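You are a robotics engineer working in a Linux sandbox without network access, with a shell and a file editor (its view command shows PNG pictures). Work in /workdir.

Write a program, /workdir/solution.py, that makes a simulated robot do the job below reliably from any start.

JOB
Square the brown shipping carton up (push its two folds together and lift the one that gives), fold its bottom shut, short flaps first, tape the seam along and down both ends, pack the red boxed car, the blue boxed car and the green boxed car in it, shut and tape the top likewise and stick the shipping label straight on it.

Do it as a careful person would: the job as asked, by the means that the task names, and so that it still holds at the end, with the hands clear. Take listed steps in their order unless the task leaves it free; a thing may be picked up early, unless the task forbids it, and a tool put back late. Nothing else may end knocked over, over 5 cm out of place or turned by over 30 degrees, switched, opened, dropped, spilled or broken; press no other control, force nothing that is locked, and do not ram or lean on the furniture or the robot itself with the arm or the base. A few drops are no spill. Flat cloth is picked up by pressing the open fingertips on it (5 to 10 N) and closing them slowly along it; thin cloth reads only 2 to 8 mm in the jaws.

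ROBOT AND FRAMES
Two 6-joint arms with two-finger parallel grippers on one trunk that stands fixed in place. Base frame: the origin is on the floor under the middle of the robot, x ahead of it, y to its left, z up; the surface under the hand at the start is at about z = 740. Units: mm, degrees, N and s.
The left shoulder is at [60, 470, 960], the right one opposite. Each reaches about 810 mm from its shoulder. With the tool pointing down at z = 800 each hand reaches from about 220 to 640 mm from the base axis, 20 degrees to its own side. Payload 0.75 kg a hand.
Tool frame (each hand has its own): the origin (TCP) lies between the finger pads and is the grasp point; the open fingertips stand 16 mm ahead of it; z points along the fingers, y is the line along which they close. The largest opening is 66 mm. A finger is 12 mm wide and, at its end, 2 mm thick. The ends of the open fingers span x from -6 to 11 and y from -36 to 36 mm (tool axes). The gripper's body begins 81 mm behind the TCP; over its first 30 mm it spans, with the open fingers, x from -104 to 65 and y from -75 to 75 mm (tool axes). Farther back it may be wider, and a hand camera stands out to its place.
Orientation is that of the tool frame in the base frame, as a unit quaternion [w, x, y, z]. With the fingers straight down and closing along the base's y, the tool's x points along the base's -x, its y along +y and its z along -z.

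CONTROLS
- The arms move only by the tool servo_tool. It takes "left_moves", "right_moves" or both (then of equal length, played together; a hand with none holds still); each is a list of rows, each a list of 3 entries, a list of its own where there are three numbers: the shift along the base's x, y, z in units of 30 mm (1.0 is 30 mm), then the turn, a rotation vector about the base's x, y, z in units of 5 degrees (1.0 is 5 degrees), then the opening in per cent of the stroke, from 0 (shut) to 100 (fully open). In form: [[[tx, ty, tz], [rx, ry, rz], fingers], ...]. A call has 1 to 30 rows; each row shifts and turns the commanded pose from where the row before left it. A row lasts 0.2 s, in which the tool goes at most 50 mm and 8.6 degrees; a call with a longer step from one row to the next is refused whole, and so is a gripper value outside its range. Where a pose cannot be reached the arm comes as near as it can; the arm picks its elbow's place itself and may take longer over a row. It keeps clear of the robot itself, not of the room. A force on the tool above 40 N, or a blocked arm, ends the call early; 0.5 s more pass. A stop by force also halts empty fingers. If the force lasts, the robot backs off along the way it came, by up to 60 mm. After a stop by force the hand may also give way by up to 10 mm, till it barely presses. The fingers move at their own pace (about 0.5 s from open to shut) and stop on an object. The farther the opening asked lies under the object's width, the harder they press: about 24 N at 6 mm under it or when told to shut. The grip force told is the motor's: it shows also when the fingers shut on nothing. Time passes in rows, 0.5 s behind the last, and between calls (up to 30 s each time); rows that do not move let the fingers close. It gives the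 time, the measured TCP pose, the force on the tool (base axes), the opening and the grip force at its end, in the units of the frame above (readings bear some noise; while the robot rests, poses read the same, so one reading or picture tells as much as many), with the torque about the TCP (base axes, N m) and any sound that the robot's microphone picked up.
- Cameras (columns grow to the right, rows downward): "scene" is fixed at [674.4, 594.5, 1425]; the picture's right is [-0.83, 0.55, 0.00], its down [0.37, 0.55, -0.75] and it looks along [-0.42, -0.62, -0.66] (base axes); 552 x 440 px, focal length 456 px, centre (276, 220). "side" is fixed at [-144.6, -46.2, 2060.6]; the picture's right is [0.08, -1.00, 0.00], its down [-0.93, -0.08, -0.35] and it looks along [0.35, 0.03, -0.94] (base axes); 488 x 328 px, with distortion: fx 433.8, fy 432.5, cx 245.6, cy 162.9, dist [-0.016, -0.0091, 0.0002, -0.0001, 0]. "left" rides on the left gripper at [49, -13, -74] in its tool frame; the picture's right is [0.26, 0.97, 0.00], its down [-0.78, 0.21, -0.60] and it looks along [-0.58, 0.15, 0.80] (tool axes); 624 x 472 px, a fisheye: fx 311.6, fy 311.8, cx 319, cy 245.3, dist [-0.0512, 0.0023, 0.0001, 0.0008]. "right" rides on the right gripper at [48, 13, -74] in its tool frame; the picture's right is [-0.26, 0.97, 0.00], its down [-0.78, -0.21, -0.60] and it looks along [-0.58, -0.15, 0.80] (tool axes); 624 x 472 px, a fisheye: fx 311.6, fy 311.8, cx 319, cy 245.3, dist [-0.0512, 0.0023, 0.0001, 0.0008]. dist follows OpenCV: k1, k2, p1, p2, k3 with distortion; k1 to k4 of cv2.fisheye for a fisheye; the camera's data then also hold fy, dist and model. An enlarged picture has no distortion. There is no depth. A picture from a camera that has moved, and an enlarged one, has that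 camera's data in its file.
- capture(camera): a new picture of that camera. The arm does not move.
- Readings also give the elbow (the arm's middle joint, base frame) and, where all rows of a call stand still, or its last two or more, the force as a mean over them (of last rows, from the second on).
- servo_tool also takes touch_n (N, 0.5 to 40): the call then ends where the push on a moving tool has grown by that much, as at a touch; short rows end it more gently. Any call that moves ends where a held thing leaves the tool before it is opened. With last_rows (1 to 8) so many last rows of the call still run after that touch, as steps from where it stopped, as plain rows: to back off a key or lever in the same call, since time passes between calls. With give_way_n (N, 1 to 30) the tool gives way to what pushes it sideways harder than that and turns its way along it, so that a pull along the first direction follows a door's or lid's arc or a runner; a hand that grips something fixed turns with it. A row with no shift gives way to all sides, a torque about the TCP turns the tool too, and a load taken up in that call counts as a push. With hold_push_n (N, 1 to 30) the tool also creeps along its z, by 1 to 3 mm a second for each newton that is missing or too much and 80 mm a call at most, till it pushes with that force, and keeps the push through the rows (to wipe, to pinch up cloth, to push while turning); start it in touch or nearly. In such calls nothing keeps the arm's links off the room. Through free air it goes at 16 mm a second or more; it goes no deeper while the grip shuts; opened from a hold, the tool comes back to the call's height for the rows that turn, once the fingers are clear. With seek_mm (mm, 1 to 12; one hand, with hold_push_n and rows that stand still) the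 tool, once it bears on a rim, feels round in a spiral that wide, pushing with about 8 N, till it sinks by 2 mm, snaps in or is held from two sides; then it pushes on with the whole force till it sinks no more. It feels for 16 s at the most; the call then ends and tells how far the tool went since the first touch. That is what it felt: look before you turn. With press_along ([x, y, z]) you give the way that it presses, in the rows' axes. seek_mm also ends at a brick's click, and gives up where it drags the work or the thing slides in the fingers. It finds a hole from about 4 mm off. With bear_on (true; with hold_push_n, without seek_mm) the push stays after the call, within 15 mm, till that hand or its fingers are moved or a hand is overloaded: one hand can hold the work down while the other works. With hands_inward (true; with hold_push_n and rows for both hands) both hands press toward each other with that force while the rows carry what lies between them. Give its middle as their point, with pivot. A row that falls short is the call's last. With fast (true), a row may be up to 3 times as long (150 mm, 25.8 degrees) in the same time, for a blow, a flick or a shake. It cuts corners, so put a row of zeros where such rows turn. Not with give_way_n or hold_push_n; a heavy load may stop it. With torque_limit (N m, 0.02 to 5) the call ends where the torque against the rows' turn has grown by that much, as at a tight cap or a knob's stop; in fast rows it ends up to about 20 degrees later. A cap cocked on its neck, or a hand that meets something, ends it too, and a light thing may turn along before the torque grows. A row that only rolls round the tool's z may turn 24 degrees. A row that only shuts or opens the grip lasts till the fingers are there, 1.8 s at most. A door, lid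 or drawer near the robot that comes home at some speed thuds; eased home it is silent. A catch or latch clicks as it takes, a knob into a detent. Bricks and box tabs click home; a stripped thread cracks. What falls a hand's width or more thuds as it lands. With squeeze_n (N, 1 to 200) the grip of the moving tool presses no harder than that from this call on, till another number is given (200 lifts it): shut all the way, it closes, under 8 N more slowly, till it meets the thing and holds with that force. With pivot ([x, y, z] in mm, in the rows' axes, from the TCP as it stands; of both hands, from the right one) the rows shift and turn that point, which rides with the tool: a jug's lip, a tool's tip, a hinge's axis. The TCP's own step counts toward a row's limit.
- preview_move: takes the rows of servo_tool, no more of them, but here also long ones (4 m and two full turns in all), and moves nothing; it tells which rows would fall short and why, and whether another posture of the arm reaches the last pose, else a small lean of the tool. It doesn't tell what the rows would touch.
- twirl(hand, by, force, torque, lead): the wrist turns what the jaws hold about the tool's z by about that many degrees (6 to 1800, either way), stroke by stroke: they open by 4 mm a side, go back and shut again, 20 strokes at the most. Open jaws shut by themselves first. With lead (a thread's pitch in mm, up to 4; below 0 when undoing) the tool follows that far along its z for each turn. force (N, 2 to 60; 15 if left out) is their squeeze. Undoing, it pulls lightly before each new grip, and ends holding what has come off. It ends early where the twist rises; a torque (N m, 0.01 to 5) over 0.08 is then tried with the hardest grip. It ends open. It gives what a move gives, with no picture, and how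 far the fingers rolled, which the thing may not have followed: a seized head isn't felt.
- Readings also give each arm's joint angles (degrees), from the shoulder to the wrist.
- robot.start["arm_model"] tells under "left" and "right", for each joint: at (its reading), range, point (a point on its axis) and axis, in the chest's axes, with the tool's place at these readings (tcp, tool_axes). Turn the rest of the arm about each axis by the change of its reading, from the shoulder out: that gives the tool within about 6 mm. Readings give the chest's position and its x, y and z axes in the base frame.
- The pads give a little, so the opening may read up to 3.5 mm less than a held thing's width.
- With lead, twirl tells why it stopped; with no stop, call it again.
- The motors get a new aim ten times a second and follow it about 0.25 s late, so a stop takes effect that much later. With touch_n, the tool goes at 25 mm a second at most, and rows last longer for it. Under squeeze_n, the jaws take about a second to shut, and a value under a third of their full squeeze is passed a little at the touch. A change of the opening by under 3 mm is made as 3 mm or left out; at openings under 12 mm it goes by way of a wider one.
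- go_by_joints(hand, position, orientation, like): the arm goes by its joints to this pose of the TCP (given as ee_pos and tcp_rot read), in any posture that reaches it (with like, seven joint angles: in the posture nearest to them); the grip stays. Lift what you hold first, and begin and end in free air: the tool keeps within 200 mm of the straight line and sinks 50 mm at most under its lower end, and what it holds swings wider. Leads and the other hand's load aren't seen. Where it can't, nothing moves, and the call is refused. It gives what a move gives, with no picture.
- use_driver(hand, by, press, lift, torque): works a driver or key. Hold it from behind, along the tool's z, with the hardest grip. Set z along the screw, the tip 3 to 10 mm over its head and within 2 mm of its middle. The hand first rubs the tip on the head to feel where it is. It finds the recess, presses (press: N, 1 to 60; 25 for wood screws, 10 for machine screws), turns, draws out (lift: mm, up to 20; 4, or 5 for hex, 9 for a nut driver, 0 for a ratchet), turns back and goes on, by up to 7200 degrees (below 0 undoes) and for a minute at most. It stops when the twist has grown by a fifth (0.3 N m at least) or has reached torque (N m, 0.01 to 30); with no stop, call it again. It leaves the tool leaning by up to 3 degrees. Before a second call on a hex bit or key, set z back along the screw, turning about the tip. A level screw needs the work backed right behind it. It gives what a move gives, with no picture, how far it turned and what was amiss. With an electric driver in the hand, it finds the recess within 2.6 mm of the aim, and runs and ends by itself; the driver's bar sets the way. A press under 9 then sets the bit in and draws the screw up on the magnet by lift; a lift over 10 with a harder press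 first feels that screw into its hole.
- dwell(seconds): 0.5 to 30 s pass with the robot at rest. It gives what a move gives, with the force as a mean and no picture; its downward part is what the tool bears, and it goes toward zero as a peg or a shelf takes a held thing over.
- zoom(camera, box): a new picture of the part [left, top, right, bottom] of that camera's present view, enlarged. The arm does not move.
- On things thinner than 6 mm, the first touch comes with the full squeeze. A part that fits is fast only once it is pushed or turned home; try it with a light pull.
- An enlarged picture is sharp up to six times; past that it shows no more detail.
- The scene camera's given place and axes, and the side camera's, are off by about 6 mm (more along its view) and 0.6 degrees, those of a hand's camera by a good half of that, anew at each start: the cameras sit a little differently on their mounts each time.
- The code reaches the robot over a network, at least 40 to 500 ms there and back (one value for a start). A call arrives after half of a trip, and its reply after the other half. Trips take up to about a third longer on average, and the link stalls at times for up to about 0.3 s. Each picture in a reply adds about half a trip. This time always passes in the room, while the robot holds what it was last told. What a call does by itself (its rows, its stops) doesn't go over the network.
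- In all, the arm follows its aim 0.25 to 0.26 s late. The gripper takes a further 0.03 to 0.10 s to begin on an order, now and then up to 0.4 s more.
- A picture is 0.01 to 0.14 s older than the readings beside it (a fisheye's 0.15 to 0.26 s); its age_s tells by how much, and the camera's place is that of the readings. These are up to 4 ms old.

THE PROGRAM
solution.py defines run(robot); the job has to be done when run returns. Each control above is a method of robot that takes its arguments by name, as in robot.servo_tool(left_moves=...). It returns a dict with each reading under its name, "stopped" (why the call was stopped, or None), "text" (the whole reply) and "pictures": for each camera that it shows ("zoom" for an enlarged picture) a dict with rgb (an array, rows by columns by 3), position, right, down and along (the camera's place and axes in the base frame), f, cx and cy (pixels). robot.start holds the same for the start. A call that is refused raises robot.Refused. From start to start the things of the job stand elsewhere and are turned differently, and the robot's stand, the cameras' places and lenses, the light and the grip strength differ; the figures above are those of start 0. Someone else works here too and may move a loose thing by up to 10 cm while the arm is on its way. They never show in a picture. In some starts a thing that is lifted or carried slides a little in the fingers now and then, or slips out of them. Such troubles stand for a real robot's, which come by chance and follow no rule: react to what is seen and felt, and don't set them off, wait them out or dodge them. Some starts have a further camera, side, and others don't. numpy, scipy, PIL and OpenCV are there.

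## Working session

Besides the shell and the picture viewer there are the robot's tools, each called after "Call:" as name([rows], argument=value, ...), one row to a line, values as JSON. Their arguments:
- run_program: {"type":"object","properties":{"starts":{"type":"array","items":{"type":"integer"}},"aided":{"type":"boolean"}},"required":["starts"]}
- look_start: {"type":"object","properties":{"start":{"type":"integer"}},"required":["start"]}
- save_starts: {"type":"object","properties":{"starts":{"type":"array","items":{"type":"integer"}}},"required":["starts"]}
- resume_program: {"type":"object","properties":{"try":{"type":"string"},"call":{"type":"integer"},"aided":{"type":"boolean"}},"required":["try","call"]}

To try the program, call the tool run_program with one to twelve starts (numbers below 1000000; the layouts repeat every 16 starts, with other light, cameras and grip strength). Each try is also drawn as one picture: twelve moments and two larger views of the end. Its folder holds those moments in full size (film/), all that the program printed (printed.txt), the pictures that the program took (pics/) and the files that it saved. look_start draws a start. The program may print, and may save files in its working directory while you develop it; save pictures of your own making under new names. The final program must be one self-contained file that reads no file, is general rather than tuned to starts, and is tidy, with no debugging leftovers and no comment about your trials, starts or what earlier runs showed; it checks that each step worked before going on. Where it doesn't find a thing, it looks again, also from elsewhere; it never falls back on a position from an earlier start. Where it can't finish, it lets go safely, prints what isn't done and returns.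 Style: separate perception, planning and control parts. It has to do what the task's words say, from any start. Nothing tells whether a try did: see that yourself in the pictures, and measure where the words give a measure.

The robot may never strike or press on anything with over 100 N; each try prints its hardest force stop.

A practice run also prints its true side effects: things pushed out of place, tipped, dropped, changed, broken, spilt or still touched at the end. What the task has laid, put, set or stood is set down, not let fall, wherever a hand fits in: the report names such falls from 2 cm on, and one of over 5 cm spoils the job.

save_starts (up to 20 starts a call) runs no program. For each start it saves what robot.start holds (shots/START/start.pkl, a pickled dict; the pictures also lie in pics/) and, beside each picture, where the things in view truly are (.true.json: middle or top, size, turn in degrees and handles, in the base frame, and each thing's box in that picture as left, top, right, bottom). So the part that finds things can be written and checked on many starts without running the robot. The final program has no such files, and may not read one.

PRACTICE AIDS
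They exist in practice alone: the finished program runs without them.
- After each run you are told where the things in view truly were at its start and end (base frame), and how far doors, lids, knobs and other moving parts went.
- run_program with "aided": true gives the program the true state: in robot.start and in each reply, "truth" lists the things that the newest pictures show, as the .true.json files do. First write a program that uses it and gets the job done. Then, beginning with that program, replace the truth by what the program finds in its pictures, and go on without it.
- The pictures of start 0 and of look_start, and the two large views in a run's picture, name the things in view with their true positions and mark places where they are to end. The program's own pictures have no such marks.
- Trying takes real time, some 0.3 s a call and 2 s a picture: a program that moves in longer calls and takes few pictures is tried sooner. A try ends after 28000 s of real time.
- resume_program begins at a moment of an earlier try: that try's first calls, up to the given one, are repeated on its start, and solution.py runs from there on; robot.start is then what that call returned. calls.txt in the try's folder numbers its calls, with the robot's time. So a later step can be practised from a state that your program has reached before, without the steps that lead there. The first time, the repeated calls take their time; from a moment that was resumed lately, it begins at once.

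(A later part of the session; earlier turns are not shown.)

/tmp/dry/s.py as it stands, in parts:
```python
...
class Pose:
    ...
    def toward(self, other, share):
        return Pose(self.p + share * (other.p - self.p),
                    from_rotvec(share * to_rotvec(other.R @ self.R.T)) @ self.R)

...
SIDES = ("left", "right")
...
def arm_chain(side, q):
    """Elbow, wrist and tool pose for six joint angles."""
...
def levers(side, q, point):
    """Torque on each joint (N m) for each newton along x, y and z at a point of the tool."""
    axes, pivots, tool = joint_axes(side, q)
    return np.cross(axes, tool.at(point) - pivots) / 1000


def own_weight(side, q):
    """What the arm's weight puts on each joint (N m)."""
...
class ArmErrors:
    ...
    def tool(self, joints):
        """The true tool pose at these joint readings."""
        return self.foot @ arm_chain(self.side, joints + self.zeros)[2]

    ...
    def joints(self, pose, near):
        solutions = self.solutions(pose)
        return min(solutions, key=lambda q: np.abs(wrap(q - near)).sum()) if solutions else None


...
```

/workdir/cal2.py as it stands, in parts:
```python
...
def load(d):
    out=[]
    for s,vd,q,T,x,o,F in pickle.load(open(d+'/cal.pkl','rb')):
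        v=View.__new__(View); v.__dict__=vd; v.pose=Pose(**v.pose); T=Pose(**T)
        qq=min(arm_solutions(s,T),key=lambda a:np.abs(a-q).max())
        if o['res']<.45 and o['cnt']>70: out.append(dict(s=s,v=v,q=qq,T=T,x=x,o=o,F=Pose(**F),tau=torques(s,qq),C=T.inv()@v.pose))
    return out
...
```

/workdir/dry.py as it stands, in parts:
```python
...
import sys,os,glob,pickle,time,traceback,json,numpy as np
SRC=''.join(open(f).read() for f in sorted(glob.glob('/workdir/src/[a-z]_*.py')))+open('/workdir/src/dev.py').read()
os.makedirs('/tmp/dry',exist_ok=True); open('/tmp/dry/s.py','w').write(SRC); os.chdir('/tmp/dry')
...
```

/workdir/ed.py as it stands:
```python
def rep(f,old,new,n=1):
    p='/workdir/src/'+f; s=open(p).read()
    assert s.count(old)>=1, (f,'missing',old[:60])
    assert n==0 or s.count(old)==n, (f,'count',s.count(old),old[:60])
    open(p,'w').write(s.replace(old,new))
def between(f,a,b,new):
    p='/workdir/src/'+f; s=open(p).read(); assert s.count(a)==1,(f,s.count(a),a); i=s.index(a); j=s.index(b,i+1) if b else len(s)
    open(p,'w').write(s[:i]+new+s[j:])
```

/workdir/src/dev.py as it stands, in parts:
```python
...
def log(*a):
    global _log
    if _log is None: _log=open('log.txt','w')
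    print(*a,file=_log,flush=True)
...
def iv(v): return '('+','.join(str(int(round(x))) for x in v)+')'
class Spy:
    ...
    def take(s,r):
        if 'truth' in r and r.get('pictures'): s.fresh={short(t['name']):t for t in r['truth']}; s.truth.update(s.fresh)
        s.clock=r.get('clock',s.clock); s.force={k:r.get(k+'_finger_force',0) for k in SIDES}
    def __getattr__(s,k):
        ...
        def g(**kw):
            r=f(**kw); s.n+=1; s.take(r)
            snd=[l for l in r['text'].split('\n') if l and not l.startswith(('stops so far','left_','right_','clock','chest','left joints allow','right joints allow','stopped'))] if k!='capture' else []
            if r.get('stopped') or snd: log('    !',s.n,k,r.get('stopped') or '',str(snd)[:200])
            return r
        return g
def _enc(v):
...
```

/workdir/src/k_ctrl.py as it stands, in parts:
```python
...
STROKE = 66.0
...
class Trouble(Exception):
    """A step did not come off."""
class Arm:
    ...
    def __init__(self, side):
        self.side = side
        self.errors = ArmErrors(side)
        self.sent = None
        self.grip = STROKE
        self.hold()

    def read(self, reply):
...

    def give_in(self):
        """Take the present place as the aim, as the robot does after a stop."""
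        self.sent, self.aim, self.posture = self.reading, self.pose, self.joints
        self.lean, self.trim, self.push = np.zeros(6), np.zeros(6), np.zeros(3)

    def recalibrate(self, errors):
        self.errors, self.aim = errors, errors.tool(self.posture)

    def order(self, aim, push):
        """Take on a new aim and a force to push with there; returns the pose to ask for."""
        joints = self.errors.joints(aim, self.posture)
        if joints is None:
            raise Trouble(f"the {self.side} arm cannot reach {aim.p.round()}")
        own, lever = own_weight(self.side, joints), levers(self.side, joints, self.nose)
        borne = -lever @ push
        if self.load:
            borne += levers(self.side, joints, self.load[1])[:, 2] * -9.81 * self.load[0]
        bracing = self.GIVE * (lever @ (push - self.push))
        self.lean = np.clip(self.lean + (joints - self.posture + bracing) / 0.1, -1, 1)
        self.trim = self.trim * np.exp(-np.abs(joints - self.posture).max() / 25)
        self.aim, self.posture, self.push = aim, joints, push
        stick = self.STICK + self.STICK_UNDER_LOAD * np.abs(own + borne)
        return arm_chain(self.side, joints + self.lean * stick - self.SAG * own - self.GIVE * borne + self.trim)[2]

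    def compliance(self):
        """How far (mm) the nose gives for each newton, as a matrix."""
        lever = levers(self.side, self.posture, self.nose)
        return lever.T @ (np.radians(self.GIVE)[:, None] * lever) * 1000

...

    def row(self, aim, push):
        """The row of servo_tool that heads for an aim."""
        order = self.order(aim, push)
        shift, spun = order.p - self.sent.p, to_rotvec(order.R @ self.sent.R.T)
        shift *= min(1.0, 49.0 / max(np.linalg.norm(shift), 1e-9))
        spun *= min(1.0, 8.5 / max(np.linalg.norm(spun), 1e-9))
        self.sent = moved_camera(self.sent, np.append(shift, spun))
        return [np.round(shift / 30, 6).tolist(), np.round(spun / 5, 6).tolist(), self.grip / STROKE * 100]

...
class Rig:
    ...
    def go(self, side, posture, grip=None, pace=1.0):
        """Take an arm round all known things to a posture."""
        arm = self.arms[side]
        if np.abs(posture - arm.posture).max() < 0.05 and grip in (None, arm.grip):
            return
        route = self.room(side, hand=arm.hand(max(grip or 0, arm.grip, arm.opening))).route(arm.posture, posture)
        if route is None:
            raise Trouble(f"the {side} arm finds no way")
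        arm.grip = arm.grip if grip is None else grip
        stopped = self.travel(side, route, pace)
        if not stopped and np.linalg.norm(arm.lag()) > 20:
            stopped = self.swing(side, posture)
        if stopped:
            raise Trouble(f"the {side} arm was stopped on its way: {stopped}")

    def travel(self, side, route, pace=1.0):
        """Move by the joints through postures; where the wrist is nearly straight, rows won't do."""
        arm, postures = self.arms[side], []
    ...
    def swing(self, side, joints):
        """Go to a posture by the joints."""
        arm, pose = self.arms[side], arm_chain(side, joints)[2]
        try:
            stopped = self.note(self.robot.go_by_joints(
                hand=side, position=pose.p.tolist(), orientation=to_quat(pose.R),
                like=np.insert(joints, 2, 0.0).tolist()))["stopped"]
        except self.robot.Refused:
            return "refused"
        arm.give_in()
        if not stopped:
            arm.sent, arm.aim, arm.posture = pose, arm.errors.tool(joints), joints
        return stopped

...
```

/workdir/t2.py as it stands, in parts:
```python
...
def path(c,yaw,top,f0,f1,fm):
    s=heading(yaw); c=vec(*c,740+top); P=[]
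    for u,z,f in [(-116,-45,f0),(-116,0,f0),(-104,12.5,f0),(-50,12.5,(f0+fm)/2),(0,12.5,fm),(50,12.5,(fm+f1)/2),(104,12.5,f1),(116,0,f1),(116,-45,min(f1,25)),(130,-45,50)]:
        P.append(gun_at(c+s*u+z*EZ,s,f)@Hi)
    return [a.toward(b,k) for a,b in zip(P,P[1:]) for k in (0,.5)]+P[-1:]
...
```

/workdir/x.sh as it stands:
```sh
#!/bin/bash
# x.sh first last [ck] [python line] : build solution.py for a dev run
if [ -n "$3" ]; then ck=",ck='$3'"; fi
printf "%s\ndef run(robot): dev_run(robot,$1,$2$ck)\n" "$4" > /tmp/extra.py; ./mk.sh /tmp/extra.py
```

```bash
cd /workdir && cat > /tmp/e.py <<'EOF'
import sys; sys.path.insert(0,'/workdir')
from ed import *
f='src/k_ctrl.py'
between(f,'    def give_in(self):','    def recalibrate(self','''    def loads(self, joints, push):
        """The torques on the joints: from the arm's own weight, and from what it carries and pushes."""
        borne = -levers(self.side, joints, self.nose) @ push
        if self.load:
            borne += levers(self.side, joints, self.load[1])[:, 2] * -9.81 * self.load[0]
        return own_weight(self.side, joints), borne

    def holding(self, joints):
        """The pose to ask for, so that the arm hangs in a posture in free air."""
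        own, borne = self.loads(joints, np.zeros(3))
        return arm_chain(self.side, joints - self.SAG * own - self.GIVE * borne)[2]

    def give_in(self):
        """Take the present place as the aim, as the robot does after a stop; its order is then only roughly known."""
        self.aim, self.posture, self.adrift = self.pose, self.joints, True
        self.sent = self.reading.toward(self.holding(self.joints), 0.6)
        self.lean, self.trim, self.push = np.zeros(6), np.zeros(6), np.zeros(3)

''')
rep(f,'''        own, lever = own_weight(self.side, joints), levers(self.side, joints, self.nose)
        borne = -lever @ push
        if self.load:
            borne += levers(self.side, joints, self.load[1])[:, 2] * -9.81 * self.load[0]
        bracing = self.GIVE * (lever @ (push - self.push))
''','''        own, borne = self.loads(joints, push)
        bracing = self.GIVE * (levers(self.side, joints, self.nose) @ (push - self.push))
''')
between(f,'    def compliance(self):','    def row(self','')
rep(f,'''        self.sent = None
        self.grip = STROKE
''','''        self.sent = None
        self.adrift = True
        self.grip = STROKE
''')
rep(f,'''        if np.abs(posture - arm.posture).max() < 0.05 and grip in (None, arm.grip):
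            return
''','''        if np.abs(posture - arm.posture).max() < 0.05 and grip in (None, arm.grip) and not arm.adrift:
            return
''')
rep(f,'''            stopped = self.swing(side, posture)
        if stopped:
            raise Trouble(f"the {side} arm was stopped on its way: {stopped}")
''','''            stopped = self.swing(side, posture)
        elif not stopped and arm.adrift:
            self.swing(side, posture)
        if stopped:
            raise Trouble(f"the {side} arm was stopped on its way: {stopped}")
''')
rep(f,'''        """Go to a posture by the joints."""
        arm, pose = self.arms[side], arm_chain(side, joints)[2]
''','''        """Go to a posture by the joints; after that the robot's order is known exactly."""
        arm = self.arms[side]
        pose = arm.holding(joints)
''')
rep(f,'''            arm.sent, arm.aim, arm.posture = pose, arm.errors.tool(joints), joints
''','''            arm.sent, arm.aim, arm.posture, arm.adrift = pose, arm.errors.tool(joints), joints, False
''')
EOF
python3 /tmp/e.py; cat ed.py; grep -n "compliance\|felt" src/*.py dry.py | head; sed -n 1,200p dry.py | cut -c1-200 | head -120
```

```text
def rep(f,old,new,n=1):
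    p='/workdir/src/'+f; s=open(p).read()
    assert s.count(old)>=1, (f,'missing',old[:60])
    assert n==0 or s.count(old)==n, (f,'count',s.count(old),old[:60])
    open(p,'w').write(s.replace(old,new))
def between(f,a,b,new):
    p='/workdir/src/'+f; s=open(p).read(); assert s.count(a)==1,(f,s.count(a),a); i=s.index(a); j=s.index(b,i+1) if b else len(s)
    open(p,'w').write(s[:i]+new+s[j:])
src/k_ctrl.py:88:    def compliance(self):
src/k_ctrl.py:93:    def felt(self):
"""kinematic dry run of the job in stored layouts: python3 dry.py 0 1 2 [-v]"""
import sys,os,glob,pickle,time,traceback,json,numpy as np
SRC=''.join(open(f).read() for f in sorted(glob.glob('/workdir/src/[a-z]_*.py')))+open('/workdir/src/dev.py').read()
os.makedirs('/tmp/dry',exist_ok=True); open('/tmp/dry/s.py','w').write(SRC); os.chdir('/tmp/dry')
LAY=pickle.load(open('/workdir/layouts.pkl','rb')); V='-v' in sys.argv
def one(s):
    G={}; exec(compile(SRC,'/tmp/dry/s.py','exec'),G); globals().update({k:G[k] for k in('Pose','rot_z','vec','iv','Watch','Rig','SIDES')}); G['DRY']=True; out=[]
    G['log']=lambda *a: out.append(' '.join(map(str,a)))
    L={k:Pose(v[:3],rot_z(v[3])) for k,v in LAY[s%16].items()}
    if s>=16:
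        rng=np.random.default_rng(s)
        for k in L:
            if k!='leaflet' and rng.random()<.35:
                for _ in range(50):
                    P=L[k].shifted(G['heading'](rng.uniform(0,360))*rng.uniform(30,100)); bx=lambda n,f:[G['carton_box'](G['lying_tube'](f,2))] if n=='flat' else list((G['leaflet_boxes'] if n=='leafle
                    room=G['Room']('left',None,None,{f'{n}{i}':b for n in L if n!=k for i,b in enumerate(bx(n,L[n]))}); B=np.concatenate([b.balls() for b in bx(k,P)])
                    if room.block_gaps(B).min()>15 and B[:,0].min()>190 and abs(B[:,1]).max()<520: out.append(f'  moved {k} {iv(P.p)}'); L[k]=P; break
    class Mock:
        class Refused(Exception): pass
        def __init__(m): m.t=0; m.q={k:G['rest_joints'](k) for k in SIDES}; m.o={k:66 for k in SIDES}; m.warn={}; m.start=m.reply(); m.start['pictures']={}
        def reply(m):
            r={'stopped':None,'text':'heard: rip','clock':round(m.t)}
            for k,q in m.q.items():
                T=G['arm_chain'](k,q)[2]; r.update({k+'_ee_pos':T.p,k+'_tcp_rot':G['to_quat'](T.R),k+'_joint angles':np.insert(q,2,0),k+'_ft_force':[0,0,0],k+'_opening':m.o[k]})
            return r
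        def servo_tool(m,**kw):
            m.t+=.8+.2*len(kw.get('left_moves',kw.get('right_moves'))); rig=G['J'].rig; fr=[f.name for f in traceback.extract_stack()]
            for k,a in rig.arms.items():
                if k+'_moves' not in kw: continue
                q=m.q[k]=a.posture; m.o[k]=max(a.grip,50 if ('take_car' in fr or a.load) and k=='left' else 22 if k=='right' and('take_gun' in fr or a.load) else 2)
                room=rig.room(k,('carton','table')); g=room.gaps(q); nm=(room.names+['arm'])[g.argmin()]
                who=[f for f in fr if f in dir(G['Job']) or f in('fold','roll','slide')][-1]
                if g.min()<3 and not('reach_for' in fr or 'take_gun' in fr or 'stick_label' in fr and 'feeder' in nm or 'take_car' in fr or 'set_down' in fr and nm.startswith(('gun','red','blue','gree
            return m.reply()
        def dwell(m,seconds): m.t+=seconds; return m.reply()
        def go_by_joints(m,hand,like,**k):
            m.t+=3; m.q[hand]=np.delete(like,2)
            if len(G['J'].rig.arms[hand].burden): out.append(f'  WARN swing while holding {hand}')
            return m.reply()
    def survey(w):
        w.know(G['lying_tube'](L['flat'],2)); w.note('leaflet',L['leaflet'],G['leaflet_boxes'])
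        for n in G['THINGS']: w.note(n,L[n])
    def find(w,n):
        L[n]=w.places[n]
        if not w.look_from(G['THINGS'][n].side,L[n].p,G['THINGS'][n].distance,62): out.append('  WARN no view of '+n)
        w.note(n,L[n]); return L[n]
    Watch.survey=survey; Watch.find=find; Watch.stayed=Watch.carton_stayed=lambda *a:True; G['mean_vote']=lambda v,*a:(v or out.append('  WARN no view '+a[0])) and 1 or 0; Watch.in_hand=lambda w,s,sh,
    Rig.look=lambda rig,c:type('V',(),dict(pose=rig.arms[c].pose@G['hand_camera'](c)))
    G['fit_tube']=G['fit_carton']=lambda views,e:(e,1 if len(views)>1 else 0); G['best_shift']=G['sighted_flat']=lambda v,e:e; G['fit_on_table']=lambda v,s,f,*a:G['Fit'](f,0,1)
    G['agreement']=lambda *a:1
    m=Mock(); t0=time.time()
    try: G['dev_run'](m,0,int(os.environ.get('LAST',99)))
    except Exception: out.append(''.join(traceback.format_exc().splitlines(True)[-9:]))
    out=[l for i,l in enumerate(out) if (V or l not in out[:i]) and not l.startswith('    !')]; tr=[i for i,l in enumerate(out) if 'TROUBLE' in l]; out=out if V or not tr else out[:tr[0]+1]+out[-1:]
    if V: print('\n'.join(out))
    else: print(s,f'{m.t:.0f}s cpu{time.time()-t0:.0f}',' '.join(l.split(None,2)[2].replace(' ',':') for l in out if l.startswith('  chose') and '-c' in sys.argv),*['\n   '+l.strip() for l in out if n
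for a in sys.argv[1:]:
    if a[0]!='-':
        for s in (range(*map(int,a.split(':'))) if ':' in a else [int(a)]): one(s)Traceback (most recent call last):
  File "/tmp/e.py", line 4, in <module>
    between(f,'    def give_in(self):','    def recalibrate(self','''    def loads(self, joints, push):
    ~~~~~~~^^^^^^^^^^^^^^^^^^^^^^^^^^^^^^^^^^^^^^^^^^^^^^^^^^^^^^^^^^^^^^^^^^^^^^^^^^^^^^^^^^^^^^^^^^^^
            """The torques on the joints: from the arm's own weight, and from what it carries and pushes."""
            ^^^^^^^^^^^^^^^^^^^^^^^^^^^^^^^^^^^^^^^^^^^^^^^^^^^^^^^^^^^^^^^^^^^^^^^^^^^^^^^^^^^^^^^^^^^^^^^^
    ...<15 lines>...
    
    
    ''')
    ^^^^
  File "/workdir/ed.py", line 7, in between
    p='/workdir/src/'+f; s=open(p).read(); assert s.count(a)==1,(f,s.count(a),a); i=s.index(a); j=s.index(b,i+1) if b else len(s)
                           ~~~~^^^
FileNotFoundError: [Errno 2] No such file or directory: '/workdir/src/src/k_ctrl.py'
```

```bash
cd /workdir && sed -i "s#f='src/k_ctrl.py'#f='k_ctrl.py'#" /tmp/e.py && python3 - <<'EOF'
s=open('/tmp/e.py').read()
a=s.index("rep(f,'''        if np.abs(posture - arm.posture).max() < 0.05"); b=s.index("rep(f,'''            stopped = self.swing(side, posture)")
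open('/tmp/e.py','w').write(s[:a]+s[b:])
EOF
python3 /tmp/e.py; sed -n 20,100p src/k_ctrl.py; cat src/a_geom.py
```

```text
    GIVE = vec(0.68, 0.2, 0.19, 1.15, 0.45, 1.5)
    STICK = vec(0.14, 0.28, 0.26, 0.15, 0.15, 0.15)
    STICK_UNDER_LOAD = vec(0, 0.06, 0.03, 0.1, 0.1, 0.1)

    def __init__(self, side):
        self.side = side
        self.errors = ArmErrors(side)
        self.sent = None
        self.adrift = True
        self.grip = STROKE
        self.hold()

    def read(self, reply):
        key = self.side + "_"
        self.reading = Pose(reply[key + "ee_pos"], from_quat(reply[key + "tcp_rot"]))
        self.joints = np.array(reply[key + "joint angles"], float)[[0, 1, 3, 4, 5, 6]]
        self.force = np.array(reply.get(key + "mean force", reply[key + "ft_force"]), float)
        self.opening = float(reply[key + "opening"])
        if self.sent is None:
            self.give_in()

    @property
    def pose(self):
        return self.errors.tool(self.joints) @ arm_chain(self.side, self.joints)[2].inv() @ self.reading

    @property
    def tip(self):
        return self.pose.at(self.nose)

    def lag(self):
        """From where the nose is to where it is meant to be."""
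        return self.aim.at(self.nose) - self.tip

    def hand(self, opening=None):
        """Balls that make up the hand and what it holds."""
        opening = max(self.grip, self.opening) if opening is None else opening
        return np.concatenate([hand_balls(self.side, opening), self.burden])

    def hold(self, balls=NOTHING, load=None, nose=TIP_MIDDLE):
        """Note what the hand holds: its balls, its mass and middle, and the point that does the pushing."""
        self.burden, self.load, self.nose = balls, load, nose

    def balls(self):
        return arm_balls(self.side, self.posture, self.errors, self.hand())

    def loads(self, joints, push):
        """The torques on the joints: from the arm's own weight, and from what it carries and pushes."""
        borne = -levers(self.side, joints, self.nose) @ push
        if self.load:
            borne += levers(self.side, joints, self.load[1])[:, 2] * -9.81 * self.load[0]
        return own_weight(self.side, joints), borne

    def holding(self, joints):
        """The pose to ask for, so that the arm hangs in a posture in free air."""
        own, borne = self.loads(joints, np.zeros(3))
        return arm_chain(self.side, joints - self.SAG * own - self.GIVE * borne)[2]

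    def give_in(self):
        """Take the present place as the aim, as the robot does after a stop; its order is then only roughly known."""
        self.aim, self.posture, self.adrift = self.pose, self.joints, True
        self.sent = self.reading.toward(self.holding(self.joints), 0.6)
        self.lean, self.trim, self.push = np.zeros(6), np.zeros(6), np.zeros(3)

    def recalibrate(self, errors):
        self.errors, self.aim = errors, errors.tool(self.posture)

    def order(self, aim, push):
        """Take on a new aim and a force to push with there; returns the pose to ask for."""
        joints = self.errors.joints(aim, self.posture)
        if joints is None:
            raise Trouble(f"the {self.side} arm cannot reach {aim.p.round()}")
        own, borne = self.loads(joints, push)
        bracing = self.GIVE * (levers(self.side, joints, self.nose) @ (push - self.push))
        self.lean = np.clip(self.lean + (joints - self.posture + bracing) / 0.1, -1, 1)
        self.trim = self.trim * np.exp(-np.abs(joints - self.posture).max() / 25)
        self.aim, self.posture, self.push = aim, joints, push
        stick = self.STICK + self.STICK_UNDER_LOAD * np.abs(own + borne)
        return arm_chain(self.side, joints + self.lean * stick - self.SAG * own - self.GIVE * borne + self.trim)[2]

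    def row(self, aim, push):
        """The row of servo_tool that heads for an aim."""
from collections import namedtuple
from copy import copy
from functools import partial
from itertools import product

import numpy as np
import cv2
from scipy.spatial.transform import Rotation
from scipy.optimize import least_squares, minimize
from scipy.spatial.distance import cdist
from scipy import ndimage

# ---------------------------------------------------------------- geometry

EX, EY, EZ = np.eye(3)


def vec(*values):
    return np.array(values, float)


def lattice(*axes):
    return np.array(list(product(*axes)), float)


def unit(v):
    v = np.asarray(v, float)
    return v / np.linalg.norm(v)


def turn(axis, degrees):
    return Rotation.from_rotvec(unit(axis) * np.radians(degrees)).as_matrix()


def from_rotvec(degrees):
    return Rotation.from_rotvec(np.radians(degrees)).as_matrix()


def to_rotvec(R):
    return np.degrees(Rotation.from_matrix(R).as_rotvec())


def from_quat(q):
    return Rotation.from_quat([q[1], q[2], q[3], q[0]]).as_matrix()


def to_quat(R):
    x, y, z, w = Rotation.from_matrix(R).as_quat()
    return [float(w), float(x), float(y), float(z)]


def wrap(degrees, period=360.0):
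    return (degrees + period / 2) % period - period / 2


def heading(degrees):
    a = np.radians(degrees)
    return vec(np.cos(a), np.sin(a), 0.0)


def yaw_of(v):
    return float(np.degrees(np.arctan2(v[1], v[0])))


def axes_zy(z, y):
    """Tool axes with the fingers along z, closing as nearly as possible along y."""
    z = unit(z)
    x = unit(np.cross(y, z))
    return np.column_stack([x, np.cross(z, x), z])


def axes_zx(z, x):
    """Tool axes with the fingers along z and the camera side as nearly as possible along x."""
    return axes_zy(z, np.cross(z, x))


class Pose:
    """A rigid frame: origin p (mm) and axes R."""

    def __init__(self, p=(0, 0, 0), R=None):
        self.p = np.array(p, float)
        self.R = np.eye(3) if R is None else np.array(R, float)

    def __matmul__(self, other):
        return Pose(self.p + self.R @ other.p, self.R @ other.R)

    def inv(self):
        return Pose(-self.R.T @ self.p, self.R.T)

    def at(self, *local):
        """Base coordinates of a point, or of an array of points, given in this frame."""
        local = np.asarray(local[0] if len(local) == 1 else local, float)
        return local @ self.R.T + self.p

    def local(self, points):
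        return (np.asarray(points, float) - self.p) @ self.R

    def shifted(self, *by):
        return Pose(self.p + np.asarray(by[0] if len(by) == 1 else by, float), self.R)

    def advanced(self, mm):
        return self.shifted(self.z * mm)

    def turned(self, axis, degrees, about=None):
        about = self.p if about is None else np.asarray(about, float)
        R = turn(axis, degrees)
        return Pose(about + R @ (self.p - about), R @ self.R)

    def toward(self, other, share):
        return Pose(self.p + share * (other.p - self.p),
                    from_rotvec(share * to_rotvec(other.R @ self.R.T)) @ self.R)

    def gap(self, other):
        """Distance (mm) and angle (degrees) to another pose."""
        return (float(np.linalg.norm(other.p - self.p)),
                float(np.linalg.norm(to_rotvec(other.R @ self.R.T))))

    x = property(lambda self: self.R[:, 0])
    y = property(lambda self: self.R[:, 1])
    z = property(lambda self: self.R[:, 2])


# ---------------------------------------------------------------- arm kinematics

SIDES = ("left", "right")
SIDE = {"left": -1.0, "right": 1.0}
UPPER_ARM, UPPER_BEND, FOREARM, HAND = 305.9, 11.31, 300.0, 199.7
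WRIST_BENT = 9.0
JOINT_LOW = vec(-175, -104, 2, -175, -105, -175)
JOINT_HIGH = vec(175, 70, 178, 175, 126, 175)


def shoulder(side):
    return vec(60, -470 * SIDE[side], 960)


def rot_y(degrees):
    c, s = np.cos(np.radians(degrees)), np.sin(np.radians(degrees))
    return np.array([[c, 0, s], [0, 1, 0], [-s, 0, c]])


def rot_z(degrees):
    c, s = np.cos(np.radians(degrees)), np.sin(np.radians(degrees))
    return np.array([[c, -s, 0], [s, c, 0], [0, 0, 1]])


def arm_chain(side, q):
    """Elbow, wrist and tool pose for six joint angles."""
    s = SIDE[side]
    base = rot_z(s * q[0])
    elbow = shoulder(side) + base @ rot_y(q[1] + UPPER_BEND)[:, 2] * UPPER_ARM
    fore = base @ rot_y(q[1] + q[2])
    wrist = elbow + fore[:, 2] * FOREARM
    R = fore @ rot_z(s * q[3]) @ rot_y(q[4]) @ rot_z(s * q[5])
    return elbow, wrist, Pose(wrist + R[:, 2] * HAND, R)


def arm_solutions(side, pose):
    """Both wrist postures that give a tool pose, joint limits aside; none beyond the reach."""
    s = SIDE[side]
    w = pose.p - pose.z * HAND - shoulder(side)
    reach = np.linalg.norm(w)
    cos_bend = (reach ** 2 - UPPER_ARM ** 2 - FOREARM ** 2) / (2 * UPPER_ARM * FOREARM)
    if abs(cos_bend) >= 1:
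        return []
    bend = np.arccos(cos_bend)
    lean = np.arctan2(np.hypot(w[0], w[1]), w[2]) - np.arctan2(
        FOREARM * np.sin(bend), UPPER_ARM + FOREARM * np.cos(bend))
    q0, q1, q2 = yaw_of(w), np.degrees(lean) - UPPER_BEND, np.degrees(bend) + UPPER_BEND
    M = (rot_z(q0) @ rot_y(q1 + q2)).T @ pose.R
    q4 = np.degrees(np.arccos(np.clip(M[2, 2], -1, 1)))
    q3 = np.degrees(np.arctan2(M[1, 2], M[0, 2]))
    q5 = np.degrees(np.arctan2(M[2, 1], -M[2, 0]))
    return [vec(s * q0, q1, q2, s * q3, q4, s * q5),
            vec(s * q0, q1, q2, wrap(s * q3 + 180), -q4, wrap(s * q5 + 180))]


def joint_axes(side, q):
    """Each joint's axis and a point on it; also the tool's pose."""
    elbow, wrist, tool = arm_chain(side, q)
    s, root = SIDE[side], shoulder(side)
    base = rot_z(s * q[0])
    fore = base @ rot_y(q[1] + q[2])
    axes = np.array([s * EZ, base[:, 1], base[:, 1], s * fore[:, 2], fore @ rot_z(s * q[3])[:, 1], s * tool.z])
    return axes, np.array([root, root, elbow, wrist, wrist, wrist]), tool


def levers(side, q, point):
    """Torque on each joint (N m) for each newton along x, y and z at a point of the tool."""
    axes, pivots, tool = joint_axes(side, q)
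    return np.cross(axes, tool.at(point) - pivots) / 1000


def own_weight(side, q):
    """What the arm's weight puts on each joint (N m)."""
    axes, pivots, tool = joint_axes(side, q)
    root, elbow, wrist = pivots[1:4]
    masses = [(0.8, root + 0.7 * (elbow - root), 1), (0.75, elbow + 0.6 * (wrist - elbow), 2),
              (0.75, tool.at(-8, 0, -115), 5)]
    return sum(np.cross(axes, centre - pivots)[:, 2] * -9.81 * kg * (np.arange(6) <= last)
               for kg, centre, last in masses) / 1000


def joint_margin(q):
    return float(min((q - JOINT_LOW).min(), (JOINT_HIGH - q).min()))


def nearest_joints(side, pose, joints):
    solutions = arm_solutions(side, pose)
    if not solutions:
        return None
    return min(solutions, key=lambda q: np.abs(wrap(q - joints)).sum())


def nudge(values):
    """A small rigid motion from three shifts (mm) and three turns (degrees)."""
    return Pose(values[:3], from_rotvec(values[3:6]))


class ArmErrors:
    """How an arm truly differs from its readings: joint zeros, camera mount and foot."""

    SPREAD = vec(1.5, .5, .5, 2, 3, 2.5, 3, 3, 3, .35, .35, .35, 3, 3, 2, .25, .25)

    def __init__(self, side, values=None):
        self.side = side
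        self.values = np.zeros(len(self.SPREAD)) if values is None else np.array(values)
        self.zeros = self.values[:6]
        self.mount = nudge(self.values[6:12])
        foot = Pose(shoulder(side))
        self.foot = foot @ nudge(np.append(self.values[12:], 0.0)) @ foot.inv()

    def tool(self, joints):
        """The true tool pose at these joint readings."""
        return self.foot @ arm_chain(self.side, joints + self.zeros)[2]

    def camera(self, view):
        """The true pose of the hand's camera when it took a picture."""
        return self.tool(view.joints) @ view.mount @ self.mount

    def solutions(self, pose):
        """The joint readings at which the tool truly has this pose."""
        return [wrap(q - self.zeros) for q in arm_solutions(self.side, self.foot.inv() @ pose)]

    def joints(self, pose, near):
        solutions = self.solutions(pose)
        return min(solutions, key=lambda q: np.abs(wrap(q - near)).sum()) if solutions else None
```

```bash
cd /workdir && cat > /tmp/e.py <<'EOF'
import sys; sys.path.insert(0,'/workdir')
from ed import *
rep('dev.py',"""            r=f(**kw); s.n+=1; s.take(r)
""","""            r=f(**kw); s.n+=1; s.take(r)
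            for q in SIDES:
                F=r.get(q+'_ft_force')
                if F is not None and k=='servo_tool' and np.linalg.norm(F)>33: log('    peak',s.n,q,iv(F),[x.name for x in traceback.extract_stack() if x.name in dir(Job)][-1:])
""")
EOF
python3 /tmp/e.py; ./x.sh 0 99 "" && timeout 500 python3 dry.py 5 2>&1 | cut -c1-200 | head
```

```text
5 1329s cpu111  
   rated drag_flat_carton (451,-80,749)-98 2 -0 14 20 20 
   rated drag_flat_carton (451,-80,749)-98 0 14 20 
   rated push_folds (461,-8,740)-98 1 15 20 
   WARN push_folds left blue car box 1
```

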